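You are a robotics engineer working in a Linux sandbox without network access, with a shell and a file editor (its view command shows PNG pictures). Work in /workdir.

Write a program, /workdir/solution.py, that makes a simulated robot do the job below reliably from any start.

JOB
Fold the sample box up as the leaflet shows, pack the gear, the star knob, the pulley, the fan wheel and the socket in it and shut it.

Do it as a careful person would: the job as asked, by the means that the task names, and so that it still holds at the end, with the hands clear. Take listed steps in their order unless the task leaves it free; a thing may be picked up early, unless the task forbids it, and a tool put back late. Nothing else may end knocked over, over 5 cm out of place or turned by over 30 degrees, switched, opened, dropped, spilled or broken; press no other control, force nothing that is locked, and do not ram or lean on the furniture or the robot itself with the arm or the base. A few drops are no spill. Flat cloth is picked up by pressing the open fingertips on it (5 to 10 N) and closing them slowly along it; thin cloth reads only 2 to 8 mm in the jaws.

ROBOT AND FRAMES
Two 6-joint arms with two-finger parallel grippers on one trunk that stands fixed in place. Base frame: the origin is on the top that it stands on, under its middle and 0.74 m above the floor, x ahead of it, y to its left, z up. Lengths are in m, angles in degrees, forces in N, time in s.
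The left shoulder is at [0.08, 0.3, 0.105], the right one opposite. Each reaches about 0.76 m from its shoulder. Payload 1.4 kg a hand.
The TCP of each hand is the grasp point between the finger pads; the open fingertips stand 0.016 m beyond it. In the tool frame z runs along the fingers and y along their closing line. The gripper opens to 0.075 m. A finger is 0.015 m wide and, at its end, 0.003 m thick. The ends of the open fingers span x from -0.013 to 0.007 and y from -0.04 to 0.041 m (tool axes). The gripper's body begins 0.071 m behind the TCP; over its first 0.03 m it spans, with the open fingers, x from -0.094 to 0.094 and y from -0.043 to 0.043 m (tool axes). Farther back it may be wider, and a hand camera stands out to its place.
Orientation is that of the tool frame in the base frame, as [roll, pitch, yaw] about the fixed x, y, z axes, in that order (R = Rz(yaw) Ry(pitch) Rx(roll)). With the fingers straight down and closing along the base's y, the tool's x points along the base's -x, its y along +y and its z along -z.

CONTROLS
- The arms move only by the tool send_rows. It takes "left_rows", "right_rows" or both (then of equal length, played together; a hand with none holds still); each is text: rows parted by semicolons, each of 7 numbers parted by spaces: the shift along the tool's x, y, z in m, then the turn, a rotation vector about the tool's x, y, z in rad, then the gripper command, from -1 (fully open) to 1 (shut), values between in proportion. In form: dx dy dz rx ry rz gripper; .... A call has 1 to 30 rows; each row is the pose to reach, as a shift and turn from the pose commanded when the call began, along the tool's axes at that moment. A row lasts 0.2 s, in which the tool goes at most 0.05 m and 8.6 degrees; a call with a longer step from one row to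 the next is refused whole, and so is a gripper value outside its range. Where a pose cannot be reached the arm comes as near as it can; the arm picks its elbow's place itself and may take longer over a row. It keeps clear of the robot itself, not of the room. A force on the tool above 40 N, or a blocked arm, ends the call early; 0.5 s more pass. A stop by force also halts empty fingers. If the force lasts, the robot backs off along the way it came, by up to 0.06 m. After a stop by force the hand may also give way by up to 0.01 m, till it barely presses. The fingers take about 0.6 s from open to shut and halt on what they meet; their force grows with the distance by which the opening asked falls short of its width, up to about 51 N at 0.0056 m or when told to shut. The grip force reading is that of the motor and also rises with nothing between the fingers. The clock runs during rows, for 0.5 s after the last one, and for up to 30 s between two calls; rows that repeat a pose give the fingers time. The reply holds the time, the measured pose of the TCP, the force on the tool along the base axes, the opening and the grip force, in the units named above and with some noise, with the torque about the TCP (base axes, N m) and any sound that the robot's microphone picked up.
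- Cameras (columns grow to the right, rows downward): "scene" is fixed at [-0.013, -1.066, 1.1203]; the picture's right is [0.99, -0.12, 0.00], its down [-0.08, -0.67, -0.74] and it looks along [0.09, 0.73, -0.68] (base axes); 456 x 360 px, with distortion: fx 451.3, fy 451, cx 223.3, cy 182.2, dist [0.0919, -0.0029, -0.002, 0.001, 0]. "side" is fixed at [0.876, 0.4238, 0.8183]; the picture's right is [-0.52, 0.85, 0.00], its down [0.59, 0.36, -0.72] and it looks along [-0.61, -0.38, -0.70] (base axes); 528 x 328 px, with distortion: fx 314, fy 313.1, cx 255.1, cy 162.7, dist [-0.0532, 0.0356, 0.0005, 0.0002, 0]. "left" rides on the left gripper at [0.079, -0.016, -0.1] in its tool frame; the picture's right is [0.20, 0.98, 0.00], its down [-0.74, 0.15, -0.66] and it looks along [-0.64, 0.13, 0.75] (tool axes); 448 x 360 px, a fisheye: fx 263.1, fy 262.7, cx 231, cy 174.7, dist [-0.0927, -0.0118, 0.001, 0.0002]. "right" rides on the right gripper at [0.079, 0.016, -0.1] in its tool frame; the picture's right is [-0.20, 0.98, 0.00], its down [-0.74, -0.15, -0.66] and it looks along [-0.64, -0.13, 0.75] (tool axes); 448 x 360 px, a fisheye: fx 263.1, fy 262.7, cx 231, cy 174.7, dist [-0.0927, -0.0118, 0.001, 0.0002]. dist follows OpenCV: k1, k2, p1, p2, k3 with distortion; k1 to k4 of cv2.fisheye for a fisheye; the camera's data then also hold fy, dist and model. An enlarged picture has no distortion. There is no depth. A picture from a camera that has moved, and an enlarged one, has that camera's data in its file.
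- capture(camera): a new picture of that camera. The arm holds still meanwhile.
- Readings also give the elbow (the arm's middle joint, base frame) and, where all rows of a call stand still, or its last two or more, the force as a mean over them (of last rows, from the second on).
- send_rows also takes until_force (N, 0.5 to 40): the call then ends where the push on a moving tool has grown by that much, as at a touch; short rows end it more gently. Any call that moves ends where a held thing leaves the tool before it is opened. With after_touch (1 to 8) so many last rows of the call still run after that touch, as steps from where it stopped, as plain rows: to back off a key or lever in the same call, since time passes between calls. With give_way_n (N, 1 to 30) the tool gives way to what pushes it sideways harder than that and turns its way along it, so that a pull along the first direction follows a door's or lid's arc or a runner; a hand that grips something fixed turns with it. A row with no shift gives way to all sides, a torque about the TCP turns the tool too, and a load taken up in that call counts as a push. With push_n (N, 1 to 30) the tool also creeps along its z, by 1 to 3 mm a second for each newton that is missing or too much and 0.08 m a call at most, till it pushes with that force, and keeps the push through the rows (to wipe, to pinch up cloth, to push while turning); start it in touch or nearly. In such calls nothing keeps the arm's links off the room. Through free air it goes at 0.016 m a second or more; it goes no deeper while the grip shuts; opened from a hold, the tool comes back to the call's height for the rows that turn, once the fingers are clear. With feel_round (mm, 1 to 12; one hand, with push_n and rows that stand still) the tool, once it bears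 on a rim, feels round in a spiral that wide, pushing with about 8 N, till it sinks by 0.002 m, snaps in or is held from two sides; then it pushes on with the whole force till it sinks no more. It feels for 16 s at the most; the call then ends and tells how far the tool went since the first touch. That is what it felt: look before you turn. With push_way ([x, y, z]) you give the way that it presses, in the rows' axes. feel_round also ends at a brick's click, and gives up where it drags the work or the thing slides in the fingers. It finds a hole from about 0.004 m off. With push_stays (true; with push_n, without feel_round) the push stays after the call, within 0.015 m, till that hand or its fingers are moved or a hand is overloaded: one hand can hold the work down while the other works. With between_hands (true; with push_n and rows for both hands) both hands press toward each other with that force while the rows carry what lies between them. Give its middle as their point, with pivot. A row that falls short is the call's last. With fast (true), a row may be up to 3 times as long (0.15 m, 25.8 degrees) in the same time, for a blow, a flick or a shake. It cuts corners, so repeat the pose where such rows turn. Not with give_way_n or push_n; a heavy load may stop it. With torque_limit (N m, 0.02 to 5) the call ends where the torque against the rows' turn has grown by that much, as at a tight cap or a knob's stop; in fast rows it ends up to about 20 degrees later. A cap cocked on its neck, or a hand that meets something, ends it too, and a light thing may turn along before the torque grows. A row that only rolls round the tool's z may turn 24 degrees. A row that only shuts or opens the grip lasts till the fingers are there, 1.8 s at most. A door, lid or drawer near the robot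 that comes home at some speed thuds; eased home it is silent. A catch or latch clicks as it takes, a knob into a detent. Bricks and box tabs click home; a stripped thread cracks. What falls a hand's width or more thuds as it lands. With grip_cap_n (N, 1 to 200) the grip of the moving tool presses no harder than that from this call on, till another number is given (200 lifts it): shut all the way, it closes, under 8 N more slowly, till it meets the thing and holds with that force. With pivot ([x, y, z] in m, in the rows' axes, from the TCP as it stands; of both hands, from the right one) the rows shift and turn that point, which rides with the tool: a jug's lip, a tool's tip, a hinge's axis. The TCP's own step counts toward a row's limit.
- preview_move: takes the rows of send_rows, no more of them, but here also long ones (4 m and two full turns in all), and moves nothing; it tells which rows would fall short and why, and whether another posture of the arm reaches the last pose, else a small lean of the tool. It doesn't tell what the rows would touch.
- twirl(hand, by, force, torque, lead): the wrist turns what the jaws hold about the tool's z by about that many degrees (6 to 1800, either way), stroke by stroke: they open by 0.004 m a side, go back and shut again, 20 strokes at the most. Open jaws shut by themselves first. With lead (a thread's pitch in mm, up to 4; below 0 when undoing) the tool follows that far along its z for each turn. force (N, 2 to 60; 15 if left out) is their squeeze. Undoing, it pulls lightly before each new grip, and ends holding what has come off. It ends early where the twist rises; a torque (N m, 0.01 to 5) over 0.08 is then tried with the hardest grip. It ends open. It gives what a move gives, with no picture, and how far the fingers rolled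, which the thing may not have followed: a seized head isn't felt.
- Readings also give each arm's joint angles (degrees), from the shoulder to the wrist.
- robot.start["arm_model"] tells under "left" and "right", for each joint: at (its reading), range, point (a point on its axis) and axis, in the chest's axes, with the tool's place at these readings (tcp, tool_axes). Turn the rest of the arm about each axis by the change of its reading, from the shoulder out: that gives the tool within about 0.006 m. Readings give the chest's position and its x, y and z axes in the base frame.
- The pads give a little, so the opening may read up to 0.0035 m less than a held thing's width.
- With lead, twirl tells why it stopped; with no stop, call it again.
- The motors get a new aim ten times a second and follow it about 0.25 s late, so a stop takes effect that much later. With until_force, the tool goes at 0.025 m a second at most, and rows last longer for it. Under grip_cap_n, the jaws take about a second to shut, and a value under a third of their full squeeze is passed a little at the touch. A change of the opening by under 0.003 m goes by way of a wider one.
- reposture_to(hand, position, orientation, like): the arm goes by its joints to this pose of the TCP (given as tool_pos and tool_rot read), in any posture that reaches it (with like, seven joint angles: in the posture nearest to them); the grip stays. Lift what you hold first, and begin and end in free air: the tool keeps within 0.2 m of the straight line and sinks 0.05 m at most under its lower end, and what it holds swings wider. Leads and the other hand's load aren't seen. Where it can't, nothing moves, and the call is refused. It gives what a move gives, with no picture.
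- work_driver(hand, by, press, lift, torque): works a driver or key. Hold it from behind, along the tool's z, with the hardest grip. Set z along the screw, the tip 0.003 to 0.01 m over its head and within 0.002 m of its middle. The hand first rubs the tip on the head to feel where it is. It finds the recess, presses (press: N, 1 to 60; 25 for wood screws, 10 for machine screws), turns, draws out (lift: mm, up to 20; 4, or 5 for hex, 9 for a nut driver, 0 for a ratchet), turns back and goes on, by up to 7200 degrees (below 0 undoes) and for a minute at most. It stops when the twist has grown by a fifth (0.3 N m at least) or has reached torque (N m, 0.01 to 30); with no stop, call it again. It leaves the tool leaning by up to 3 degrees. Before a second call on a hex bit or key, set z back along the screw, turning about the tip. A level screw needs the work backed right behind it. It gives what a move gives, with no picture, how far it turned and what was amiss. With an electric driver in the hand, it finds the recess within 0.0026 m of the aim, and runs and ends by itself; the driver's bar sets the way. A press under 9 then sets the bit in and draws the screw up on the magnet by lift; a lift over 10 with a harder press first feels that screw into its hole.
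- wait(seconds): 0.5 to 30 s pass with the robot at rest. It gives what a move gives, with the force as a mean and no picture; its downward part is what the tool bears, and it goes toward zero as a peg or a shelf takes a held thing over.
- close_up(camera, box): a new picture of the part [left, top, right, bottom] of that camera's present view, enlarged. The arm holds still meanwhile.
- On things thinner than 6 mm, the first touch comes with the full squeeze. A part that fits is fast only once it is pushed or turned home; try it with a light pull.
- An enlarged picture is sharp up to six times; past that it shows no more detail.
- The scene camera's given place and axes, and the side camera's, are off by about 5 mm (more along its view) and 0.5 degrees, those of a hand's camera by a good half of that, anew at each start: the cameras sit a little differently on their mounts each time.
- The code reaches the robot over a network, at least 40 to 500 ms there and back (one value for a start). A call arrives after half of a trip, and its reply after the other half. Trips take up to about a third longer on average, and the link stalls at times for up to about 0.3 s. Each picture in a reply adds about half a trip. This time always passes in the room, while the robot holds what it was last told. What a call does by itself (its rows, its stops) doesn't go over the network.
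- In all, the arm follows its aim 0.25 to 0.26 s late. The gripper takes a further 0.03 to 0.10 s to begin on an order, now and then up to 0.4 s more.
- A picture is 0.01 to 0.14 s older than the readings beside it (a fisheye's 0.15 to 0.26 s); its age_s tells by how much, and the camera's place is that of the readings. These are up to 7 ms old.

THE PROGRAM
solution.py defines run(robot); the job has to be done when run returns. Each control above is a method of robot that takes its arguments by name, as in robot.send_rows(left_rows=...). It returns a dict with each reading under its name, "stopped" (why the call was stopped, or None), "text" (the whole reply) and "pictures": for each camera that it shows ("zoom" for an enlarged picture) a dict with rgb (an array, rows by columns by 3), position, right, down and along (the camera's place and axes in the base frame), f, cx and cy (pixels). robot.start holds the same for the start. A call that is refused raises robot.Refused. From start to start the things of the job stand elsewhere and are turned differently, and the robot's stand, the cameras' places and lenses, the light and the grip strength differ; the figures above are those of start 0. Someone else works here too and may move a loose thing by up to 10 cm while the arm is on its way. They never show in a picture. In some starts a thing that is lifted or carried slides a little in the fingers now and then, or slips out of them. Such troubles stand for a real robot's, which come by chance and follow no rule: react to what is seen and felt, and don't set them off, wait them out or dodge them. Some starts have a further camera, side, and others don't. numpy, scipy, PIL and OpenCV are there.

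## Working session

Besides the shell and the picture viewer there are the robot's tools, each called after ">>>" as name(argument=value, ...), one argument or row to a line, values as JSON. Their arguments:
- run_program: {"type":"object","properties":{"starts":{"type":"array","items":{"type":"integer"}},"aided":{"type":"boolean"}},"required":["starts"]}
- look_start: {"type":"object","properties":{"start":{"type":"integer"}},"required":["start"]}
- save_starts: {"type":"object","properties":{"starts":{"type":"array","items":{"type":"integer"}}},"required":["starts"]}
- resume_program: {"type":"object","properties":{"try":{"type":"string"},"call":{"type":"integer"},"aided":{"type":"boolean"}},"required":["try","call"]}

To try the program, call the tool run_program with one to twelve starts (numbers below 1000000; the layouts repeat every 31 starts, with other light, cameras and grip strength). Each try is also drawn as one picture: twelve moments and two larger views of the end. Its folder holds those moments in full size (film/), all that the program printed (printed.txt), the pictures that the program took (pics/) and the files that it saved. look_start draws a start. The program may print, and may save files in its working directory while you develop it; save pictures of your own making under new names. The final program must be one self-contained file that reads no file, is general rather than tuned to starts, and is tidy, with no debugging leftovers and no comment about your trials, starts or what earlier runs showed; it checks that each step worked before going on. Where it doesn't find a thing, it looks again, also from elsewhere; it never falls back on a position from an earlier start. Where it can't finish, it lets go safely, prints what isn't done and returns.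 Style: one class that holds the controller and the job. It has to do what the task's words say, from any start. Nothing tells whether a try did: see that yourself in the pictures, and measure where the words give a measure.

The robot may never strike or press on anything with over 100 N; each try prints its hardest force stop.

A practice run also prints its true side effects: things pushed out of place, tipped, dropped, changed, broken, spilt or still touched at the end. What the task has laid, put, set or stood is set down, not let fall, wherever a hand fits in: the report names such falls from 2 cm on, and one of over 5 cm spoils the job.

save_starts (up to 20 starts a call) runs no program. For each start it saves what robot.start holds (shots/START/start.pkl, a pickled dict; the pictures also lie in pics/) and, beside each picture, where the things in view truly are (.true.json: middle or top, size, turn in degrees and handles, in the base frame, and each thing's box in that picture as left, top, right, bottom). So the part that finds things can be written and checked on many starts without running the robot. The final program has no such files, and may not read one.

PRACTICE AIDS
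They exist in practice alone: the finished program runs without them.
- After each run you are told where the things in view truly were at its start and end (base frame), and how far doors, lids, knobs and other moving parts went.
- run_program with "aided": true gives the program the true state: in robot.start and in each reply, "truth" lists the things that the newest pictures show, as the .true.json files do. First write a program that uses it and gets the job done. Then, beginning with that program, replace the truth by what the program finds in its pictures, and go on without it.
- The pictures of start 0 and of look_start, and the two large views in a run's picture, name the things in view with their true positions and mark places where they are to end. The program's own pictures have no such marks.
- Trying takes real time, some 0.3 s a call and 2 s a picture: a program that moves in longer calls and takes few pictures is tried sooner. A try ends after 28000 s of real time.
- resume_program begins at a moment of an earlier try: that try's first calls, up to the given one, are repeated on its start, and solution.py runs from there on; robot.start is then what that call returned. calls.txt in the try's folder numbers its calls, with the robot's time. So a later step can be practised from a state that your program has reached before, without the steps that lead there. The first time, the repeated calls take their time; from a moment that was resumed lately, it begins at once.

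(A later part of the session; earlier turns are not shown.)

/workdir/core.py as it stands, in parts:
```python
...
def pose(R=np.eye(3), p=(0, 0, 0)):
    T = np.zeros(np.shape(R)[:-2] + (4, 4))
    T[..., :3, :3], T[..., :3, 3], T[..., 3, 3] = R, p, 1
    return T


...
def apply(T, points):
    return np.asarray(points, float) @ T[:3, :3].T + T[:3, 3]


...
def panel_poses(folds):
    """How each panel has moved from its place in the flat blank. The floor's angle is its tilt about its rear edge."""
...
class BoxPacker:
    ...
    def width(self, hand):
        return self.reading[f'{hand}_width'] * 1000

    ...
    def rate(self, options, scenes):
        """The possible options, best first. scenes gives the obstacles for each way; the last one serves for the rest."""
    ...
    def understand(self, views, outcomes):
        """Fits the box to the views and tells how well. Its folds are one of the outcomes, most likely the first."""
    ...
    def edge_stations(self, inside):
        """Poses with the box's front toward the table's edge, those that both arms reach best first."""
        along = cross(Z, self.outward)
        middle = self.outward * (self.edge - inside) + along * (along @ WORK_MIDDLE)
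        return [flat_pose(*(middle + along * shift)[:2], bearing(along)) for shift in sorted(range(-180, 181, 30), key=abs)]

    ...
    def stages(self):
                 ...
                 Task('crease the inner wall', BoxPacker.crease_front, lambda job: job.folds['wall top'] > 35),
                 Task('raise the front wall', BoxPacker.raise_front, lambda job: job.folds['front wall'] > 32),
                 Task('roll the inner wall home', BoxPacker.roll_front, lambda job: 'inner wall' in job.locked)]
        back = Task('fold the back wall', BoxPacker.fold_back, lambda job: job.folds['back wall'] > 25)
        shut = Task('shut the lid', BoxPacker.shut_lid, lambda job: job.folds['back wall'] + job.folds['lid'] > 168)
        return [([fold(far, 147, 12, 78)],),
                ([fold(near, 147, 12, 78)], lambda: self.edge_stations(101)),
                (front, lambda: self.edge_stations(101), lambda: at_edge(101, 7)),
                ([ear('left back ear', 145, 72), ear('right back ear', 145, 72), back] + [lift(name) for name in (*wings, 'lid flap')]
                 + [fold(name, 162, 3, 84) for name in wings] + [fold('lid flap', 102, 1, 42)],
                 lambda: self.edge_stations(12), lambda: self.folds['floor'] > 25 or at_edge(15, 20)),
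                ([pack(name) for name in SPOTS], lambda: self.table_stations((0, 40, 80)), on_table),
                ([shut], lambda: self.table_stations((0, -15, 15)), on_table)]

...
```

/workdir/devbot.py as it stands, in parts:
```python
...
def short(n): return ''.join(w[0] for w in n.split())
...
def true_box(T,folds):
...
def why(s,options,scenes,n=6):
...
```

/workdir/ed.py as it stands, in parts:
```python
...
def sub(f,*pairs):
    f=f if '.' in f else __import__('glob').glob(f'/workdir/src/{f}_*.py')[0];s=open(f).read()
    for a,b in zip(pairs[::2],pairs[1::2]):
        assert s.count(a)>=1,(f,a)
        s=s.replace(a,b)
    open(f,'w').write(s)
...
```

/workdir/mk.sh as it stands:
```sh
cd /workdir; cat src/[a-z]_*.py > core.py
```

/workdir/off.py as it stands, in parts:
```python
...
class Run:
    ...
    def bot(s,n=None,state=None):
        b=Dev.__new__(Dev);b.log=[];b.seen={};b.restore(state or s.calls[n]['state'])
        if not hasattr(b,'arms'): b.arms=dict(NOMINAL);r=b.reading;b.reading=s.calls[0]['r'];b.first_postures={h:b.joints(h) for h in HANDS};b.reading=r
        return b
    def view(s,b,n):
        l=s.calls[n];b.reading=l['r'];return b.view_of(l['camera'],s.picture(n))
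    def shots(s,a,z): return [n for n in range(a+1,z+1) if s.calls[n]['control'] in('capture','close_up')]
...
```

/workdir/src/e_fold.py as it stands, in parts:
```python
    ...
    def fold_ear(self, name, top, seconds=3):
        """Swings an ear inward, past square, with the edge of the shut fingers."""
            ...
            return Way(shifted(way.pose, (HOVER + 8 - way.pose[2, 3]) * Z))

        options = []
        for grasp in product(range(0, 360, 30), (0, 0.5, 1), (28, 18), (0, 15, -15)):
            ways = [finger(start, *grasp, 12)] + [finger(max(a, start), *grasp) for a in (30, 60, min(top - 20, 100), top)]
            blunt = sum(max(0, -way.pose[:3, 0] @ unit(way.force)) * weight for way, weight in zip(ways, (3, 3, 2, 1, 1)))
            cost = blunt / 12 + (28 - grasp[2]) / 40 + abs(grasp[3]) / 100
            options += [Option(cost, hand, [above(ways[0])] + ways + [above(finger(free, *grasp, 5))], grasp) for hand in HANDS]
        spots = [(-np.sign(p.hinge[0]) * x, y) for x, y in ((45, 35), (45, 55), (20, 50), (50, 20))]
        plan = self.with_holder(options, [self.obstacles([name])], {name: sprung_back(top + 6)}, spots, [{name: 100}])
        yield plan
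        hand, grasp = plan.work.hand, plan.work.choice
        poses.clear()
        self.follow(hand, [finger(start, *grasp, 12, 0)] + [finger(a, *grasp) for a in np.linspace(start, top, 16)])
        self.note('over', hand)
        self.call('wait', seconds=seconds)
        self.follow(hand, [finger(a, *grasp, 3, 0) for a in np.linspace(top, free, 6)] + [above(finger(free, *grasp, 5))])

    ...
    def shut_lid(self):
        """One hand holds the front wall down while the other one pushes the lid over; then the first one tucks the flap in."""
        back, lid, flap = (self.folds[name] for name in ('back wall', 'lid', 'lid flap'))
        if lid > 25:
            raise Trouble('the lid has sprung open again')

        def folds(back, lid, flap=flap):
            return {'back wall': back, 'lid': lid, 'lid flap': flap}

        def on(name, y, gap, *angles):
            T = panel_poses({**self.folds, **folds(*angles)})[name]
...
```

```bash
cd /workdir && grep -h "plan [lr]be" runs/055_start*/dev.txt | cut -c1-100; cat > t45.py <<'E'
from off import *
R=Run('055_start0');b=R.bot(259)
print({short(k):round(v) for k,v in b.folds.items()},b.edge)
st=b.edge_stations(12)
b.holder=None
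orig=b.with_holder
def wh(options,scenes,*a,**k):
    print(len(b.rate(options,scenes)),'of',len(options));why(b,options,scenes,4);return orig(options,scenes,*a,**k)
b.with_holder=wh
for s in st[:3]:
    b.box=s
    for e in('left back ear','right back ear'):
        try: p=next(b.fold_ear(e,145));print(e,p.merit,p.work.hand,p.work.choice,p.hold.choice)
        except Trouble as t: print(e,t)
E
python3 t45.py
```

```text
  plan lbe m0.17: r (270, 0, 28, -15) | l (135, 30, -50) [50 20]
  plan rbe m0.20: l (60, 0.5, 28, -15) | r (225, 15, -50) [-50 20]
  plan lbe m0.15: r (270, 0, 28, -15) | l (135, 30, -50) [50 20]
  plan rbe m0.20: l (60, 0.5, 28, -15) | r (225, 15, -50) [-50 20]
  plan lbe m0.57: r (270, 0, 28, -15) | l (135, 15, -50) [50 20]
  plan rbe m-0.02: l (150, 0, 28, -15) | r (225, 15, -50) [-50 20]
  plan lbe m0.84: r (270, 0, 28, 0) | l (135, 15, 0) [50 20]
  plan rbe m-0.02: l (150, 0, 28, -15) | r (225, 15, -50) [-50 20]
  plan lbe m0.77: r (270, 0, 28, -15) | l (135, 15, -50) [50 20]
  plan rbe m-0.01: l (150, 0, 28, -15) | r (225, 15, -50) [-50 20]
  plan lbe m-0.06: r (270, 0, 28, -15) | l (135, 30, -50) [50 20]
  plan rbe m-0.02: l (150, 0, 28, -15) | r (225, 15, -50) [-50 20]
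  plan lbe m0.15: r (270, 0, 28, -15) | l (135, 30, -50) [50 20]
  plan rbe m0.19: l (60, 0.5, 28, -15) | r (225, 15, -50) [-50 20]
  plan lbe m0.18: r (270, 0, 28, -15) | l (135, 30, -50) [50 20]
  plan rbe m0.20: l (60, 0.5, 28, -15) | r (225, 15, -50) [-50 20]
  plan lbe m0.76: r (270, 0, 28, -15) | l (135, 15, -50) [50 20]
  plan rbe m0.22: l (60, 0.5, 28, -15) | r (225, 15, -50) [-50 20]
  plan lbe m0.81: r (270, 0, 28, 0) | l (135, 15, 0) [50 20]
  plan rbe m-0.02: l (150, 0, 28, -15) | r (225, 15, -50) [-50 20]
  plan lbe m0.19: r (270, 0, 28, -15) | l (135, 30, -50) [50 20]
  plan rbe m0.22: l (60, 0.5, 28, -15) | r (225, 15, -50) [-50 20]
{'f': 0, 'fw': 90, 'wt': 90, 'iw': 90, 'bw': 0, 'l': 0, 'lf': 0, 'ls': 90, 'lfe': 90, 'lbe': -10, 'llw': 0, 'rs': 90, 'rfe': 90, 'rbe': -2, 'rlw': 0} 326.87933633061715
109 of 432
      left (90, 0, 18, -15) way 0 [77 36 63 74 111 30] post 66 low 58 hand 44 [1.0 1.0 1.0 1.0 1.0 1.0 1.0]
      right (90, 0, 18, -15) way 0 [56 -14.0 125 58 108 100] post 66 low 58 hand 44 [1.0 1.0 1.0 1.0 1.0 1.0 1.0]
      left (120, 0.5, 18, -15) way 0 [75 31 71 71 111 67] post 68 low 58 hand 45 [1.0 1.0 1.0 1.0 1.0 1.0 1.0]
      right (150, 0, 28, 0) way 0 [49 -16.0 127 47 93 35] post 118 low 58 hand 41 [1.0 1.0 1.0 1.0 1.0 1.0 1.0]
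left back ear no posture was found for the arms
39 of 432
      left (0, 0, 18, 0) way 0 [33 23 82 75 73 -102] post 205 low 58 hand 42 [1.0 1.0 1.0 1.0 1.0 1.0 1.0]
      left (0, 0, 18, -15) way 0 [31 9.0 101 55 70 -103] post 205 low 58 hand 49 [1.0 1.0 1.0 1.0 1.0 1.0 1.0]
      left (0, 0.5, 18, 0) way 0 [33 22 83 74 73 -107] post 205 low 58 hand 42 [1.0 1.0 1.0 1.0 1.0 1.0 1.0]
      left (30, 0, 28, -15) way 0 [29 16.0 93 60 63 -74] post 206 low 58 hand 48 [1.0 1.0 1.0 1.0 1.0 1.0 1.0]
right back ear -0.01620937132663597 left (150, 0, 28, -15) (225, 15, -50)
98 of 432
      right (90, 0, 18, -15) way 0 [57 -21 130 61 109 101] post 54 low 58 hand 44 [1.0 1.0 1.0 1.0 1.0 1.0 1.0]
      left (120, 0.5, 18, -15) way 0 [78 35 63 75 111 70] post 63 low 58 hand 45 [1.0 1.0 1.0 1.0 1.0 1.0 1.0]
      right (150, 0, 28, 0) way 0 [49 -23 132 50 93 36] post 125 low 58 hand 41 [1.0 1.0 1.0 1.0 1.0 1.0 1.0]
      right (150, 0, 28, -15) way 0 [62 -21 129 54 111 43] post 108 low 58 hand 48 [1.0 1.0 1.0 1.0 1.0 1.0 1.0]
left back ear no posture was found for the arms
40 of 432
      left (0, 0, 28, 0) way 0 [34 23 83 75 65 -101] post 204 low 58 hand 43 [1.0 1.0 1.0 1.0 1.0 1.0 1.0]
      left (0, 0, 28, -15) way 0 [33 9.0 102 56 63 -102] post 205 low 58 hand 51 [1.0 1.0 1.0 1.0 1.0 1.0 1.0]
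      left (0, 0, 18, 0) way 0 [37 22 84 73 73 -97] post 203 low 58 hand 42 [1.0 1.0 1.0 1.0 1.0 1.0 1.0]
      left (0, 0, 18, -15) way 0 [36 8.0 103 53 71 -98] post 204 low 58 hand 49 [1.0 1.0 1.0 1.0 1.0 1.0 1.0]
right back ear -0.016209371326639244 left (150, 0, 28, -15) (225, 15, -50)
109 of 432
      left (90, 0, 18, -15) way 0 [73 32 70 70 111 26] post 84 low 58 hand 44 [1.0 1.0 1.0 1.0 1.0 1.0 1.0]
      right (90, 0, 18, -15) way 0 [55 -8.0 120 56 108 99] post 84 low 58 hand 44 [1.0 1.0 1.0 1.0 1.0 1.0 1.0]
      left (120, 0.5, 18, -15) way 0 [71 26 77 67 111 63] post 73 low 58 hand 45 [1.0 1.0 1.0 1.0 1.0 1.0 1.0]
      right (150, 0, 28, 0) way 0 [49 -9.0 122 46 93 35] post 115 low 58 hand 41 [1.0 1.0 1.0 1.0 1.0 1.0 1.0]
left back ear no posture was found for the arms
36 of 432
      left (0, 0, 18, 0) way 0 [28 25 79 77 73 -107] post 206 low 58 hand 42 [1.0 1.0 1.0 1.0 1.0 1.0 1.0]
      left (30, 0, 28, -15) way 0 [24 19.0 89 63 62 -79] post 208 low 58 hand 48 [1.0 1.0 1.0 1.0 1.0 1.0 1.0]
      left (30, 0, 18, -15) way 0 [27 16.0 92 59 70 -76] post 207 low 58 hand 47 [1.0 1.0 1.0 1.0 1.0 1.0 1.0]
      left (30, 0.5, 28, -15) way 0 [24 18.0 90 63 62 -84] post 208 low 58 hand 49 [1.0 1.0 1.0 1.0 1.0 1.0 1.0]
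right back ear -0.01620937132663336 left (150, 0, 28, -15) (225, 15, -50)
```

```bash
cd /workdir && cat ed.py && cp -r src src_v4 && python3 - <<'E'
from ed import *
sub('e',"""        spots = [(-np.sign(p.hinge[0]) * x, y) for x, y in ((45, 35), (45, 55), (20, 50), (50, 20))]
""","""        spots = ((45, 35), (45, 55), (20, 50), (50, 20)) if 'front' in name else ((50, 105), (50, 140), (20, 150), (50, 180))
        spots = [(-np.sign(p.hinge[0]) * x, y) for x, y in spots]
""")
E
sh mk.sh; cat > t45.py <<'E'
from off import *
for r,n in (('055_start0',259),):
  R=Run(r);b=R.bot(n)
  st=b.edge_stations(12)
  b.holder=None
  for s in st[:5]:
    b.box=s;f=dict(b.folds)
    for e in('left back ear','right back ear'):
        try: p=next(b.fold_ear(e,145));print(e,'%.2f'%p.merit,p.work.hand,p.work.choice,'%.2f'%p.work.cost,p.hold.choice,p.hold.ways[1].pose[:2,3]);b.folds.update(p.result)
        except Trouble as t: print(e,t)
    b.folds=f
E
python3 t45.py
```

```text
"edit helpers"
def sub(f,*pairs):
    f=f if '.' in f else __import__('glob').glob(f'/workdir/src/{f}_*.py')[0];s=open(f).read()
    for a,b in zip(pairs[::2],pairs[1::2]):
        assert s.count(a)>=1,(f,a)
        s=s.replace(a,b)
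    open(f,'w').write(s)
def cut(f,a,b,new):
    "replace from the text a up to (not including) the text b (None: the end)"
    f=f if '.' in f else __import__('glob').glob(f'/workdir/src/{f}_*.py')[0];s=open(f).read();i=s.index(a);j=s.index(b,i+1) if b else len(s)
    open(f,'w').write(s[:i]+new+s[j:])
left back ear 0.88 right (270, 1, 28, 0) 0.01 (135, 30, 50) [50 180]
right back ear 0.27 left (90, 0, 28, -15) 0.51 (180, 30, 95) [-50 105]
left back ear 0.88 right (270, 1, 28, 0) 0.01 (135, 30, 50) [50 180]
right back ear 0.27 left (90, 0, 28, -15) 0.51 (180, 30, 95) [-50 105]
left back ear 0.88 right (270, 1, 28, 0) 0.01 (135, 30, 50) [50 180]
right back ear 0.27 left (90, 0, 28, -15) 0.51 (180, 30, 95) [-50 105]
left back ear 0.40 right (240, 0.5, 18, 15) 0.60 (180, 30, 50) [50 180]
right back ear 0.27 left (90, 0, 28, -15) 0.51 (180, 30, 95) [-50 105]
left back ear 0.88 right (270, 1, 28, 0) 0.01 (135, 30, 50) [50 180]
right back ear 0.27 left (90, 0, 28, -15) 0.51 (180, 30, 95) [-50 105]
```

```bash
cd /workdir && cat src/b_see.py
```

```text
# ---------------------------------------------------------------- seeing

View = namedtuple('View', 'picture pose colour card shade range')
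Part = namedtuple('Part', 'place yaw')
Edges = namedtuple('Edges', 'points across owner outer')

NAMES = list(PANELS)
PLAN_CORNER = np.array([-140, -180])


def blank_plan():
    """The flat blank, a pixel a millimetre, with each panel's number."""
    plan = np.full((490, 280), 255, np.uint8)
    for number, p in enumerate(PANELS.values()):
        cv2.fillPoly(plan, [np.int32(np.round(p.outline[:, :2] - PLAN_CORNER))], number)
    return plan


def blank_rims():
    """Points along the panels' edges in the flat blank: rows of place, outward direction and panel number."""
    rows = []
    for number, p in enumerate(PANELS.values()):
        for a, b in zip(p.outline, np.roll(p.outline, -1, 0)):
            count = int(np.linalg.norm(b - a) / 6)
            rows += [(*(a + (b - a) * (k + 0.5) / count), *cross(unit(b - a), Z), number) for k in range(count)]
    return np.array(rows)


PLAN, RIMS = blank_plan(), blank_rims()
SWINGS = np.array([[other in family(name) and not (name == 'floor' and other in family('back wall')) for name in NAMES]
                   for other in NAMES])


def camera_pose(picture):
    axes = np.array([picture[axis] for axis in ('right', 'down', 'along')], float).T
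    return pose(from_rotvec(to_rotvec(axes)), np.multiply(picture['position'], 1000))


def grey_of(rgb):
    """The logarithmic colour cast of a picture that is mostly grey."""
    logs = np.log(cv2.GaussianBlur(np.float32(rgb), (0, 0), 1) + 4).reshape(-1, 3)
    cast = logs - logs.mean(1, keepdims=True)
    return np.median(cast[(logs[:, 1] > np.median(logs[:, 1])) & (np.abs(cast[:, 0] - cast[:, 2]) < 0.4)], 0)


def ramp(values, low, high):
    return np.clip((values - low) / (high - low), 0, 1)


def make_view(picture, camera, grey, robot_balls):
    """A picture with its colours, its card-coloured parts and, for each pixel, how far one can see past the robot."""
    colour = np.log(cv2.GaussianBlur(np.float32(picture['rgb']), (0, 0), 0.8) + 4) - np.float32(grey)
    warmth, redness = colour[..., 0] - colour[..., 2], colour[..., 0] - colour[..., 1]
    card = ramp(warmth, 0.13, 0.40) * ramp(redness - 0.6 * warmth, 0.12, 0.02) * ramp(redness, -0.05, 0.03)
    view = View(picture, camera, colour, card, colour[..., :2].mean(-1), np.zeros_like(card))
    view.range[4:-4, 4:-4] = np.inf
    rows, columns = np.indices(card.shape)
    view.range[np.hypot(columns - picture['cx'], rows - picture['cy']) > 0.9 * picture['f']] = 0
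    distance = np.linalg.norm(robot_balls[:, :3] - camera[:3, 3], axis=1)
    for (u, v), far, radius in zip(pixels(view, robot_balls[:, :3]), distance, robot_balls[:, 3]):
        size = 1.08 * picture['f'] * radius / far
        if far > radius + 30:
            part = np.s_[max(0, int(v - size)):max(0, int(v + size) + 1), max(0, int(u - size)):max(0, int(u + size) + 1)]
            covered = np.hypot(columns[part] - u, rows[part] - v) < size
            view.range[part][covered] = np.minimum(view.range[part][covered], far - radius / 2)
    return view


def pixels(view, points):
    """Where points of the base frame show in a view."""
    lens = view.picture
    x, y, z = np.moveaxis(apply(inv(view.pose), points), -1, 0)
    k = lens.get('dist', np.zeros(5))
    if lens.get('model') == 'fisheye':
        radius = np.hypot(x, y) + 1e-9
        angle = np.arctan2(radius, z)
        scale = angle * np.polyval([*k[::-1], 1], np.minimum(angle, 1.1) ** 2) / radius
        x, y = x * scale, y * scale
    else:
        x, y = x / np.maximum(z, 1), y / np.maximum(z, 1)
        square = np.minimum(x * x + y * y, 1.2)
        scale = np.polyval([k[4], k[1], k[0], 1], square) + 2 * (k[2] * y + k[3] * x)
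        x, y = x * scale + k[3] * square, y * scale + k[2] * square
    return np.stack([lens['cx'] + lens['f'] * x, lens['cy'] + lens.get('fy', lens['f']) * y], -1)


def lookup(image, uv):
    """The image's values at pixel positions; NaN outside it."""
    return map_coordinates(image, [uv[..., 1], uv[..., 0]], order=1, cval=np.nan)


def in_sight(view, points):
    """Which points lie in the picture and are not hidden by the robot."""
    uv = pixels(view, points)
    return np.linalg.norm(points - view.pose[:3, 3], axis=-1) < map_coordinates(view.range, [uv[..., 1], uv[..., 0]], order=0)


def ground_grid(middle, radius, spacing, height=0.0):
    """A square of points on a level plane; the first index runs along x."""
    span = np.arange(-radius, radius, spacing)
    return np.stack(np.meshgrid(middle[0] + span, middle[1] + span, [height], indexing='ij'), -1)[:, :, 0]


def seen(view, image, points):
    """An image's values at points of the base frame; NaN where they are out of sight."""
    return np.where(in_sight(view, points), lookup(image, pixels(view, points)), np.nan)


def card_depth(poses, eye, points):
    """How far behind each point its line of sight first meets the card; infinite if it doesn't."""
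    eyes = np.einsum('kji,kj->ki', poses[:, :3, :3], eye - poses[:, :3, 3])[:, None]
    rays = unit(points - eye) @ poses[:, :3, :3]
    length = (CARD / 2 - eyes[..., 2]) / (rays[..., 2] + 1e-9)
    spots = eyes[..., :2] + length[..., None] * rays[..., :2] - PLAN_CORNER
    column, row = np.moveaxis(np.clip(spots + 0.5, 0, np.array(PLAN.shape[::-1]) - 1).astype(int), -1, 0)
    hit = (PLAN[row, column] == np.arange(len(poses))[:, None]) & (length > 0)
    return np.where(hit, length, np.inf).min(0) - np.linalg.norm(points - eye, axis=1)


def placed(box, folds):
    """All panels' poses in the base frame."""
    return box @ np.array(list(panel_poses(folds).values()))


def visible_edges(view, poses, names=NAMES):
    """The card's edges that a view should show: outer ones against the background, the others against card behind."""
    rims = RIMS[np.isin(RIMS[:, 6], [NAMES.index(name) for name in names])]
    owner, eye = rims[:, 6].astype(int), view.pose[:3, 3]
    R = poses[owner, :3, :3]
    points, outward = (R @ rims[:, :3, None])[..., 0] + poses[owner, :3, 3], (R @ rims[:, 3:6, None])[..., 0]
    across = np.cross(unit(points - eye), np.cross(R[..., 2], outward))
    endwise = np.linalg.norm(across, axis=1) < 0.3
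    across = unit(across) * np.where((across * outward).sum(1) < 0, -1, 1)[:, None]
    points = points + across * CARD / 2 * np.abs((across * R[..., 2]).sum(1, keepdims=True))
    behind = card_depth(poses, eye, points + 4 * across)
    keep = ~endwise & (behind > 9) & (card_depth(poses, eye, points - 2 * across) > -7) & in_sight(view, points)
    return Edges(points[keep], across[keep], owner[keep], np.isinf(behind[keep]))


def find_edges(view, edges, reach):
    """How far from where it is expected each edge shows, within reach, and how clearly (0 to 1)."""
    uv = pixels(view, edges.points)
    step = pixels(view, edges.points + edges.across) - uv
    spacing = max(0.5, 0.5 / np.median(np.linalg.norm(step, axis=1))) if len(uv) else 1
    offsets = np.arange(-int(reach / spacing) - 5, int(reach / spacing) + 6) * spacing
    line = uv[:, None] + offsets[:, None] * step[:, None]
    card, shade = lookup(view.card, line), lookup(view.shade, line)
    inner = np.abs(shade[:, :-6] - shade[:, 6:]) / 0.5 * np.minimum(card[:, :-6], card[:, 6:])
    contrast = np.nan_to_num(np.where(edges.outer[:, None], card[:, :-6] - card[:, 6:], inner))
    contrast = (contrast[:, :-2] + 2 * contrast[:, 1:-1] + contrast[:, 2:]) / 4
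    offsets = offsets[4:-4]
    peak = 1 + (np.minimum(contrast, 0.8 + contrast / 5) * (1 - 0.3 * np.abs(offsets) / offsets[-1]))[:, 1:-1].argmax(1)
    before, at, after = (contrast[np.arange(len(peak)), peak + k] for k in (-1, 0, 1))
    between = np.clip((after - before) / 2 / np.maximum(2 * at - before - after, 1e-3), -1, 1)
    return offsets[peak] + between * spacing, ramp(at, 0.15, 0.55)


def robust_step(jacobian, misses, weights, prior, pull, scale):
    """A least-squares step that heeds outliers little, and its information matrix."""
    step = np.zeros(len(prior))
    for _ in range(4):
        trust = weights / (1 + ((misses - jacobian @ step) / scale) ** 2) ** 2
        information = jacobian.T @ (jacobian * trust[:, None])
        step = np.linalg.solve(information + np.diag(prior ** -2.0), jacobian.T @ (trust * misses) + pull / prior ** 2)
    return step, information


def blank_edges(view, blank):
    return visible_edges(view, placed(blank, FLAT))


def finger_edges(view, hand):
    """The outline of the open fingers, as the hand's own camera sees it."""
    points, across = [], []
    for side, (k, count) in product((1, -1), ((0, 8), (1, 3), (3, 8))):
        a, b = apply(hand, (FINGER_OUTLINE[k:k + 2] + OPEN / 2 * Y) * (1, side, 1))
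        points.append(np.linspace(a, b, count + 2)[1:-1])
        across.append(side * unit(np.cross(b - a, points[-1] - view.pose[:3, 3])))
    return Edges(np.vstack(points), np.vstack(across), None, np.ones(len(np.vstack(points)), bool))


def fit_outline(view, edges_of, thing, reaches):
    """The pose in space at which a thing's outline fits a view, how sure that is, and how many of its points fit."""
    for reach in reaches:
        edges = edges_of(view, thing)
        misses, clear = find_edges(view, edges, reach)
        points, across = apply(inv(thing), edges.points), edges.across @ thing[:3, :3]
        step, information = robust_step(np.c_[across, np.cross(points, across)], misses, clear * edges.outer,
                                        np.repeat([30, 0.15], 3) / reach, np.zeros(6), max(0.8, reach / 3))
        thing = thing @ nudge(step)
    return thing, information, (clear * edges.outer * (np.abs(misses) < 1.5)).sum()


def fit_box(views, box, folds, slack, reaches=(9, 6, 4, 3)):
    """The box's pose and folds that fit the views, each fold within about its slack, and the share of outline that fits."""
    folds, moved_by = dict(folds), np.zeros(3 + len(NAMES))
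    prior = np.array([15, 15, 6] + [slack[name] for name in NAMES])
    for reach in reaches:
        poses = placed(box, folds)
        found = [(edges := visible_edges(view, poses)) + find_edges(view, edges, reach) for view in views]
        points, across, owner, outer, misses, clear = (np.concatenate(column) for column in zip(*found))
        hinges = np.array([apply(T, p.hinge) for T, p in zip(poses, PANELS.values())])
        axes = np.array([T[:3, :3] @ cross(p.out, Z) for T, p in zip(poses, PANELS.values())])
        swings = (np.cross(points[:, None] - hinges, across[:, None]) * axes).sum(-1) * SWINGS[owner]
        turns = np.radians(np.c_[np.cross(points - box[:3, 3], across)[:, 2], swings])
        step, _ = robust_step(np.c_[across[:, :2], turns], misses, clear * np.where(outer, 0.5, 0.15), prior, -moved_by,
                              max(1.2, reach / 2.5))
        moved_by += step
        box = flat_pose(*(box[:2, 3] + step[:2]), bearing(box[:, 0]) + step[2])
        folds = {name: angle + change for (name, angle), change in zip(folds.items(), step[3:])}
        folds['back wall'] += step[3]
    return box, folds, (clear * (np.abs(misses) < 2.2))[outer].sum() / (outer.sum() + 10)


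def evidence(views, box, folds, names):
    """How well the views bear out these panels' places: above 0 speaks for them."""
    poses, total = placed(box, folds), 0
    dots = np.vstack([apply(poses[NAMES.index(name)], DOTS[name][::2]) for name in names])
    for view in views:
        edges = visible_edges(view, poses, names)
        total += ((find_edges(view, edges, 1.5)[1] - 0.35) * np.where(edges.outer, 1, 0.6)).sum()
        total -= np.nansum(1 - seen(view, view.card, dots)) / 2
    return total


def likely_poses(views, folds, middle, radius, yaws):
    """Poses around a middle at which the box would cover the most card in the views, best first."""
    poses = panel_poses(folds)
    dots = np.vstack([apply(poses[name], DOTS[name][::6]) for name in PANELS])
    grid, count, scores = ground_grid(middle, radius + 400, 4), int(radius / 2), 0
    for view in views:
        ground = np.nan_to_num(seen(view, view.card, grid) - 0.5)
        eye, sums = view.pose[:3, 3], []
        for yaw in yaws:
            points = apply(flat_pose(*middle[:2], yaw), dots)
            shadows = eye + (points - eye) * eye[2] / (eye[2] - points[:, 2:])
            cells = np.clip((shadows[:, :2] - middle[:2] + 402) / 4, 0, len(grid) - count).astype(int)
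            sums.append(sum(ground[i:i + count, j:j + count] for i, j in cells))
        scores = scores + np.array(sums)
    peaks = np.argwhere(scores == maximum_filter(scores, (3, 7, 7)))
    return [flat_pose(middle[0] - radius + 4 * i, middle[1] - radius + 4 * j, yaws[k])
            for k, i, j in sorted(peaks, key=lambda peak: -scores[tuple(peak)])[:4]]


def find_blank(views):
    """The pose of the flat blank, from the view that shows it best."""
    fits = [fit_box([view], guess, FLAT, dict.fromkeys(PANELS, 0.1), (22, 16, 11, 7, 5, 3))
            for view, first in product(views, (0, 180))
            for guess in likely_poses([view], FLAT, (270, 0), 280, np.arange(first, first + 180, 4))[:3]]
    return max(fits, key=lambda fit: fit[2])[0]


def find_table_edge(views, box):
    """The outward direction of the table's edge in front of the box, and its distance from the robot."""
    bearings, distances = bearing(-box[:, 1]) + np.arange(-50, 51), np.arange(80, 400, 2.0)
    grid = ground_grid(box[:3, 3], 450, 2)
    shades = [np.where(np.abs(seen(view, view.colour[..., 0] - view.colour[..., 2], grid)) < 0.22,
                       seen(view, view.shade, grid), np.nan) for view in views]
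    scores = np.zeros((len(bearings), len(distances)))
    for row, angle in zip(scores, bearings):
        lines = distances[:, None, None] * heading(angle) + np.arange(-350, 350, 5)[:, None] * heading(angle + 90)
        i, j = np.moveaxis(np.clip(lines[..., :2] / 2 + 225.5, 0, 449).astype(int), -1, 0)
        for shade in shades:
            cut = shade[i, j]
            row[2:-2] += np.clip(np.nan_to_num(cut[:-4] - cut[4:]), -0.1, 0.25).sum(1)
    i, j = np.unravel_index(gaussian_filter(scores, (0.5, 1)).argmax(), scores.shape)
    return heading(bearings[i]), distances[j] + heading(bearings[i]) @ box[:3, 3]


def find_board(views):
    """The corners of the green board, or None."""
    grid = ground_grid((330, 100), 600, 3, BOARD_HEIGHT)
    greens = [seen(view, np.float32(view.colour[..., 1] - view.colour[..., ::2].max(-1) > 0.06)
                   * (view.colour[..., 1] - view.colour[..., 0] > 0.22), grid) for view in views]
    green = cv2.morphologyEx(np.uint8(mean_of(greens) > 0.5), cv2.MORPH_OPEN, np.ones((3, 3)))
    count, labels, stats, _ = cv2.connectedComponentsWithStats(cv2.dilate(green, np.ones((9, 9))))
    if count < 2 or stats[1:, 4].max() < 1500:
        return None
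    points = grid[(labels == 1 + stats[1:, 4].argmax()) & (green > 0)]
    return cv2.boxPoints(cv2.minAreaRect(np.float32(points[:, :2])))


def mean_of(images):
    """The mean of the images where they have values; 0 where none has."""
    return np.nansum(images, 0) / np.maximum(1, np.isfinite(images).sum(0))


def likeness(view, name):
    """An image that is higher by about 1 on a part than around it."""
    red, green, blue = np.moveaxis(view.colour, -1, 0)
    tint = np.ptp(view.colour, axis=-1)
    if name == 'gear':
        return 1.4 * view.shade - tint
    if name == 'star knob':
        return -0.7 * view.shade - 1.5 * tint
    if name == 'pulley':
        return ramp(red - green, 0.33, 0.45) * ramp(green - blue, 0.2, 0.3)
    if name == 'socket':
        return ramp(red - green, 0.4, 0.75) * ramp(green - blue, 0.35, 0.2)
    return ramp(blue - green, 0.15, 0.35)


def find_part(views, name, middle, radius, spacing):
    """The likeliest place of a part near a middle (at its height), the bearing of its length, and how clearly it shows."""
    grid = ground_grid(middle, radius + 40, spacing, middle[2] + PART_HEIGHT * (0.7 if name == 'star knob' else 0.9))
    images, scores = [seen(view, likeness(view, name), grid) for view in views], []

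    def patch_mean(image, size):
        disc = cv2.getStructuringElement(cv2.MORPH_ELLIPSE, (2 * round(size / spacing) + 1,) * 2).astype(np.float32)
        total, count = (cv2.filter2D(np.float32(part), -1, disc, borderType=cv2.BORDER_CONSTANT)
                        for part in (np.nan_to_num(image), np.isfinite(image)))
        return np.where(count > 0.8 * disc.sum(), total / np.maximum(count, 1), np.nan)

    for image in images:
        ring = [np.roll(patch_mean(image, 5), np.int32(np.round(30 / spacing * heading(a)[:2])), (0, 1)) for a in range(0, 360, 45)]
        ring = np.sort(np.nan_to_num(ring, nan=-np.inf), 0)
        scores.append(np.where(np.isfinite(ring[2]), patch_mean(image, 19) - ring[-2], np.nan))
    score = mean_of(scores) * (np.hypot(*np.moveaxis(grid - middle, -1, 0)[:2]) < radius)
    top = grid[np.unravel_index(score.argmax(), score.shape)]
    near = np.linalg.norm(grid - top, axis=-1) < 29
    image = mean_of(images)[near]
    weights = ramp(image, *np.percentile(image, (25, 75)) + (0, 1e-6)) > 0.5
    points = grid[near][weights | ~weights.any()][:, :2]
    return Part(np.r_[points.mean(0), middle[2]], bearing(np.linalg.eigh(np.cov(points.T))[1][:, 1])), score.max()
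```

```bash
cd /workdir && cat > t46.py <<'E'
from off import *
import re,sys
for s in sys.argv[1:]:
    R=Run(s);txt=open(R.dir+'/dev.txt').read();txt=txt[txt.index('MARK',txt.index('pack the fan wheel')+30):]
    rows=re.findall(r'^(\d+) (over|relax|tuck|free|press) ',txt,re.M)[2:13];print(s);T={};f=None
    for n,w in rows:
        n=int(n);b=R.bot(n);b.reading=R.calls[n]['r']
        T.update({t['name']:t for t in R.calls[n]['truth'] or []});tb,ang=true_box(T,b.folds)
        if tb is None: continue
        if f is None: f=tb
        b.box=f;F={**b.folds,**ang};P=panel_poses(F);D=inv(f)@tb
        def tips(h):
            t=b.tip(h);a=[apply(t,(0,k*b.width(h)/2,0))[1:] for k in(1,-1)];return sorted(a,key=lambda p:p[0])
        print(n,w,'tray %.1f'%D[1,3],'bw %.0f l %.0f lf %.0f'%(F['back wall'],F['lid'],F['lid flap']),'hinge',apply(D@P['lid'],PANELS['lid'].hinge)[1:].round(1).tolist(),'rear',tips('left')[1].round(1).tolist(),'F',np.array(b.reading['left_ft_force'])[1],'crease',apply(D@P['lid flap'],PANELS['lid flap'].hinge)[1:],'low',tips('right')[0],'s',apply(inv(D@P['lid flap']),np.r_[0,tips('right')[0]])[1:]-(264.5,0))
E
python3 t46.py 055_start18 055_start108 055_start94 055_start120
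```

```text
055_start18
580 over tray 0.0 bw 91 l 33 lf 53 hinge [76.0, 46.6] rear [77.8, 38.1] F 7.8 crease [-2.4 166] low [-72 46] s [61 126]
582 over tray -0.3 bw 91 l 48 lf 56 hinge [75.7, 46.6] rear [77.2, 36.1] F 3.4 crease [-31 141] low [-72 47] s [63 83]
584 over tray -0.3 bw 91 l 62 lf 56 hinge [75.7, 46.6] rear [76.5, 35.8] F 4.7 crease [-52 111] low [-72 46] s [50 48]
586 relax tray -0.3 bw 90 l 63 lf 56 hinge [75.8, 46.6] rear [79.3, 34.7] F 0.5 crease [-52 110] low [-72 46] s [49 47]
593 tuck tray -0.3 bw 90 l 64 lf 56 hinge [75.8, 46.6] rear [79.6, 34.5] F 0.1 crease [-53 109] low [-68 105] s [15.6 -2.1]
595 tuck tray 0.7 bw 85 l 76 lf 63 hinge [80.9, 46.4] rear [83.0, 31.1] F -1.1 crease [-55 92] low [-66 81] s [15.5 0.8]
597 tuck tray 1.7 bw 85 l 77 lf 85 hinge [81.9, 46.4] rear [83.6, 30.7] F 0.8 crease [-54 91] low [-60 76] s [15.9 1.9]
599 tuck tray 3.7 bw 85 l 78 lf 90 hinge [83.8, 46.5] rear [84.4, 30.1] F -0.1 crease [-53 88] low [-57 72] s [15.7 1.6]
601 tuck tray 5.7 bw 86 l 80 lf 89 hinge [85.6, 46.5] rear [85.8, 29.0] F 0.6 crease [-53 82] low [-57 64] s [17.7 1.8]
603 tuck tray 5.7 bw 86 l 80 lf 91 hinge [85.6, 46.5] rear [85.9, 28.9] F 1.8 crease [-53 82] low [-57 60] s [22 2.3]
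605 free tray 5.7 bw 86 l 80 lf 88 hinge [85.5, 46.5] rear [85.8, 28.9] F 0.9 crease [-53 81] low [-118 120] s [-18.8 -72]
055_start108
601 over tray 0.0 bw 91 l 35 lf 49 hinge [76.0, 46.6] rear [76.4, 36.3] F 6.6 crease [-7.0 163] low [-72 46] s [54 124]
603 over tray -0.7 bw 91 l 51 lf 49 hinge [75.4, 46.6] rear [75.4, 33.7] F 3.3 crease [-37 135] low [-72 46] s [52 82]
605 over tray -1.0 bw 91 l 67 lf 53 hinge [75.0, 46.6] rear [75.2, 32.7] F 3.0 crease [-57 102] low [-72 46] s [41 42]
607 relax tray -1.0 bw 90 l 67 lf 53 hinge [75.1, 46.6] rear [78.7, 31.5] F -1.3 crease [-57 101] low [-72 46] s [41 41]
614 tuck tray -1.0 bw 90 l 67 lf 51 hinge [75.1, 46.6] rear [78.7, 31.5] F -0.8 crease [-57 101] low [-72 95] s [15.5 -0.5]
616 tuck tray -0.7 bw 86 l 77 lf 58 hinge [79.1, 46.5] rear [81.5, 29.9] F 0.6 crease [-57 89] low [-67 81] s [12.6 1.5]
618 tuck tray 3.7 bw 86 l 80 lf 62 hinge [83.5, 46.5] rear [83.0, 29.0] F 1.4 crease [-55 82] low [-60 75] s [8.5 1.9]
620 tuck tray 6.0 bw 86 l 81 lf 64 hinge [85.7, 46.5] rear [84.5, 28.1] F 1.8 crease [-54 78] low [-58 71] s [8.1 2.1]
622 tuck tray 8.0 bw 86 l 85 lf 57 hinge [87.3, 46.5] rear [86.0, 27.1] F 1.5 crease [-54 67] low [-59 61] s [8.5 1.9]
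624 tuck tray 8.7 bw 87 l 88 lf 45 hinge [87.8, 46.5] rear [86.4, 26.8] F 2.6 crease [-54 61] low [-61 56] s [8.7 1.7]
626 free tray 8.7 bw 87 l 83 lf 46 hinge [87.4, 46.5] rear [86.1, 26.8] F 2.0 crease [-53 72] low [-120 121] s [26 -78]
055_start94
572 over tray 0.0 bw 91 l 32 lf 54 hinge [76.0, 46.6] rear [77.0, 39.1] F 8.4 crease [0.1 168] low [-73 46] s [65 128]
574 over tray -0.7 bw 91 l 47 lf 54 hinge [75.4, 46.6] rear [76.1, 36.2] F 4.8 crease [-31 142] low [-73 46] s [61 87]
576 over tray -1.3 bw 91 l 62 lf 54 hinge [74.7, 46.6] rear [76.2, 35.2] F 2.9 crease [-52 112] low [-73 46] s [49 51]
578 relax tray -1.3 bw 90 l 61 lf 54 hinge [74.8, 46.6] rear [79.8, 34.6] F -1.5 crease [-51 114] low [-73 46] s [50 53]
585 tuck tray -1.3 bw 90 l 61 lf 54 hinge [74.8, 46.6] rear [79.8, 34.6] F -0.2 crease [-51 114] low [-70 108] s [19.6 -1.8]
587 tuck tray 0.0 bw 86 l 74 lf 64 hinge [79.9, 46.5] rear [83.1, 31.2] F 1.2 crease [-54 95] low [-69 82] s [20 1.2]
589 tuck tray 0.3 bw 85 l 75 lf 86 hinge [80.8, 46.4] rear [83.4, 31.0] F 0.4 crease [-53 95] low [-62 77] s [20 0.9]
591 tuck tray 3.0 bw 85 l 76 lf 90 hinge [83.3, 46.4] rear [83.5, 30.9] F 1.4 crease [-52 92] low [-59 73] s [19.9 1.3]
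593 tuck tray 6.0 bw 86 l 80 lf 86 hinge [85.9, 46.5] rear [86.0, 29.3] F 1.4 crease [-52 83] low [-60 63] s [21 1.0]
595 tuck tray 6.3 bw 86 l 80 lf 87 hinge [86.3, 46.5] rear [86.2, 29.2] F 0.8 crease [-52 83] low [-59 61] s [23 1.4]
597 free tray 6.3 bw 86 l 78 lf 55 hinge [85.6, 46.5] rear [85.7, 29.6] F 1.7 crease [-52 84] low [-119 119] s [30 -68]
055_start120
579 over tray 0.0 bw 91 l 30 lf 58 hinge [75.9, 46.6] rear [76.6, 40.9] F 10.5 crease [2.1 169] low [-74 45] s [75 126]
581 over tray -0.3 bw 91 l 45 lf 58 hinge [75.5, 46.6] rear [75.8, 38.5] F 9.7 crease [-28 146] low [-74 45] s [70 87]
583 over tray -0.3 bw 91 l 65 lf 54 hinge [75.5, 46.6] rear [75.8, 34.3] F 6.0 crease [-55 105] low [-74 45] s [47 43]
585 relax tray -0.3 bw 90 l 66 lf 54 hinge [75.8, 46.6] rear [78.2, 33.5] F -0.3 crease [-55 104] low [-74 45] s [46 42]
592 tuck tray 0.0 bw 90 l 66 lf 54 hinge [76.1, 46.6] rear [78.3, 33.4] F -0.9 crease [-55 103] low [-73 95] s [19.5 -1.1]
594 tuck tray 0.0 bw 87 l 74 lf 68 hinge [79.2, 46.5] rear [80.3, 31.9] F -0.5 crease [-55 95] low [-69 80] s [19.6 1.1]
596 tuck tray 0.0 bw 85 l 76 lf 88 hinge [80.4, 46.4] rear [81.2, 31.3] F -0.2 crease [-55 92] low [-62 74] s [19.4 1.6]
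598 tuck tray 1.0 bw 85 l 77 lf 94 hinge [81.2, 46.4] rear [81.8, 30.9] F 1.4 crease [-55 90] low [-59 71] s [19.6 1.6]
600 tuck tray 4.0 bw 86 l 81 lf 91 hinge [83.7, 46.5] rear [83.6, 29.1] F 1.3 crease [-55 79] low [-60 60] s [19.7 1.4]
602 tuck tray 4.7 bw 86 l 84 lf 91 hinge [84.2, 46.5] rear [84.0, 28.8] F 1.4 crease [-57 72] low [-61 52] s [20 0.5]
604 free tray 4.8 bw 86 l 84 lf 91 hinge [84.3, 46.5] rear [84.0, 28.7] F 0.3 crease [-56 72] low [-119 119] s [-37 -68]
```

```bash
cd /workdir && cat t44.py; cat > t47.py <<'E'
from off import *
import sys
def grid(back):
    out=[]
    for l,f in product(range(56,96,3),range(15,112,8)):
        y,z=apply(panel_poses({**FLAT,'back wall':back,'lid':l,'lid flap':f})['lid flap'],(0,300.5,1.5))[1:]
        if z>46 or y>-69: out.append({'back wall':back,'lid':l,'lid flap':f})
    return out
G=grid(87);print(len(G))
for s in sys.argv[1:]:
    R=Run(s)
    for L in R.looks:
        if not L['a'] or not L['a'][0] or set(L['a'][0][0])!={'back wall','lid','lid flap'}: continue
        b=R.bot(state=L['state']);ns=R.shots(L['n'],L['last']);V=[R.view(b,n) for n in ns if not os.environ.get('DROP') or R.calls[n]['camera']!='side'][:4]
        c=time.process_time();b.understand(V,[L['a'][0][0]]+G);F=L['folds'];T={**b.folds,**F}
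        def spot(box,f): return apply(box@panel_poses(f)['lid flap'],(0,288,0))
        print(s,L['n'],'true',[round(F.get(k,-1)) for k in G[0]],'seen',[round(b.folds[k]) for k in G[0]],(spot(b.box,b.folds)-spot(L['box'],T))[1:] if L['box'] is not None else '','%.1f'%(time.process_time()-c))
E
python3 t47.py 055_start{3,18,94,100,108,118,120,4,9,11,14}
```

```text
"replay the looks of runs"
from off import *
import re
class Replay(Dev):
    def call(s,control,**a):
        while s.queue:
            n=s.queue.pop(0);l=s.R.calls[n]
            if l['camera']==a.get('camera'): s.reading=l['r'];return dict(pictures={a['camera'] if control=='capture' else 'zoom':s.R.picture(n)}|{'zoom':s.R.picture(n)})
        raise Stop
def replay(R,rec,drop=()):
    b=R.bot(state=rec['state']);ns=R.shots(rec['n'],rec['last']);first=[]
    for n in ns:
        if R.calls[n]['camera'] in [R.calls[m]['camera'] for m in first]: break
        first.append(n)
    views=[R.view(b,n) for n in first if R.calls[n]['camera'] not in drop]
    share=BoxPacker.understand(b,views,rec['a'][0] if rec['a'] else ());return b,share,views
if __name__=='__main__':
  drop=os.environ.get('DROP','').split()
  for name in sys.argv[1:]:
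    R=Run(name);E=[]
    for rec in R.looks:
        if 'last' not in rec: continue
        b,share,_=replay(R,rec,drop);tb=rec['box'];e=np.linalg.norm((inv(tb)@b.box)[:2,3]) if tb is not None else 0
        fe=max([abs(b.folds[k]-v) for k,v in rec['folds'].items() if k in b.folds]+[0]);E.append((e,fe,share))
        if e>4 or fe>9 or share<.55: print('  ',rec['n'],errs(b.box,b.folds,tb,rec['folds'],6),'share %.2f'%share)
    print(name,len(E),np.round(np.mean(E,0),2))
142
055_start3 571 true [90, 65, 55] seen [91, 64, 56] [-0.7 0.1] 0.5
055_start3 589 true [86, 78, 56] seen [87, 79, 56] [-0.7 -1.0] 1.1
055_start3 607 true [87, 81, 46] seen [87, 81, 46] [-0.9 -0.5] 0.5
055_start3 615 true [85, 74, 21] seen [84, 75, 21] [1.0 1.6] 0.8
055_start18 587 true [90, 63, 56] seen [91, 63, 56] [0.9 0.7] 0.5
055_start18 605 true [86, 80, 88] seen [87, 79, 95] [3.0 0.1] 1.1
055_start18 614 true [86, 80, 88] seen [86, 80, 95] [2.6 -0.4] 0.7
055_start94 579 true [90, 61, 54] seen [90, 63, 51] [-0.4 0.5] 0.5
055_start94 597 true [86, 78, 55] seen [85, 79, 53] [0.2 0.8] 1.1
055_start94 615 true [88, 81, 46] seen [86, 83, 41] [0.5 1.0] 0.6
055_start94 623 true [85, 75, 18] seen [84, 76, 16] [0.3 1.0] 0.9
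055_start100 627 true [90, 64, 57] seen [89, 65, 57] [0.3 -0.8] 0.7
055_start100 645 true [86, 85, 91] seen [85, 86, 95] [3.6 -0.1] 1.4
055_start100 653 true [87, 94, 86] seen [88, 88, 103] [5.8 10.2] 0.9
055_start108 608 true [90, 67, 51] seen [91, 66, 52] [0.3 -0.0] 0.7
055_start108 626 true [87, 83, 46] seen [88, 81, 47] [-0.0 -0.4] 1.3
055_start108 634 true [85, 75, 21] seen [83, 75, 21] [0.1 1.6] 0.8
055_start118 642 true [90, 63, 54] seen [89, 65, 52] [0.1 0.8] 0.7
055_start118 660 true [86, 79, 55] seen [86, 79, 55] [-0.4 -0.1] 1.2
055_start118 678 true [88, 83, 45] seen [86, 84, 46] [0.0 -0.5] 0.6
055_start118 686 true [85, 75, 16] seen [86, 73, 17] [-0.2 1.4] 0.9
055_start120 586 true [90, 66, 54] seen [90, 66, 54] [-3.0 -1.8] 0.7
055_start120 604 true [86, 84, 91] seen [86, 84, 93] [-1.3 -1.7] 1.4
055_start120 612 true [87, 93, 86] seen [85, 92, 111] [9.1 6.5] 1.0
055_start4 576 true [90, 66, 55] seen [91, 65, 58] [0.6 -0.8] 0.7
055_start4 594 true [86, 80, 88] seen [87, 79, 103] [6.1 -1.0] 1.5
055_start4 603 true [86, 80, 88] seen [84, 81, 80] [-2.6 3.0] 0.9
055_start9 579 true [90, 65, 55] seen [92, 63, 57] [-0.8 -0.1] 0.8
055_start9 597 true [86, 80, 56] seen [87, 79, 58] [-1.1 -0.8] 1.4
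055_start9 615 true [87, 83, 45] seen [88, 82, 47] [-0.7 -0.5] 0.7
055_start9 623 true [85, 74, 17] seen [87, 71, 21] [-1.4 0.1] 0.9
055_start11 659 true [90, 69, 53] seen [89, 71, 51] [0.1 0.2] 0.7
055_start11 677 true [87, 81, 56] seen [86, 81, 56] [-0.5 0.1] 1.5
055_start11 685 true [85, 75, 19] seen [83, 76, 18] [-0.2 1.1] 1.0
055_start14 584 true [90, 63, 58] seen [89, 65, 56] [0.4 -0.4] 0.8
055_start14 602 true [86, 83, 91] seen [86, 83, 93] [1.5 -0.2] 1.6
055_start14 610 true [87, 94, 86] seen [88, 89, 103] [5.6 11.9] 1.1
```

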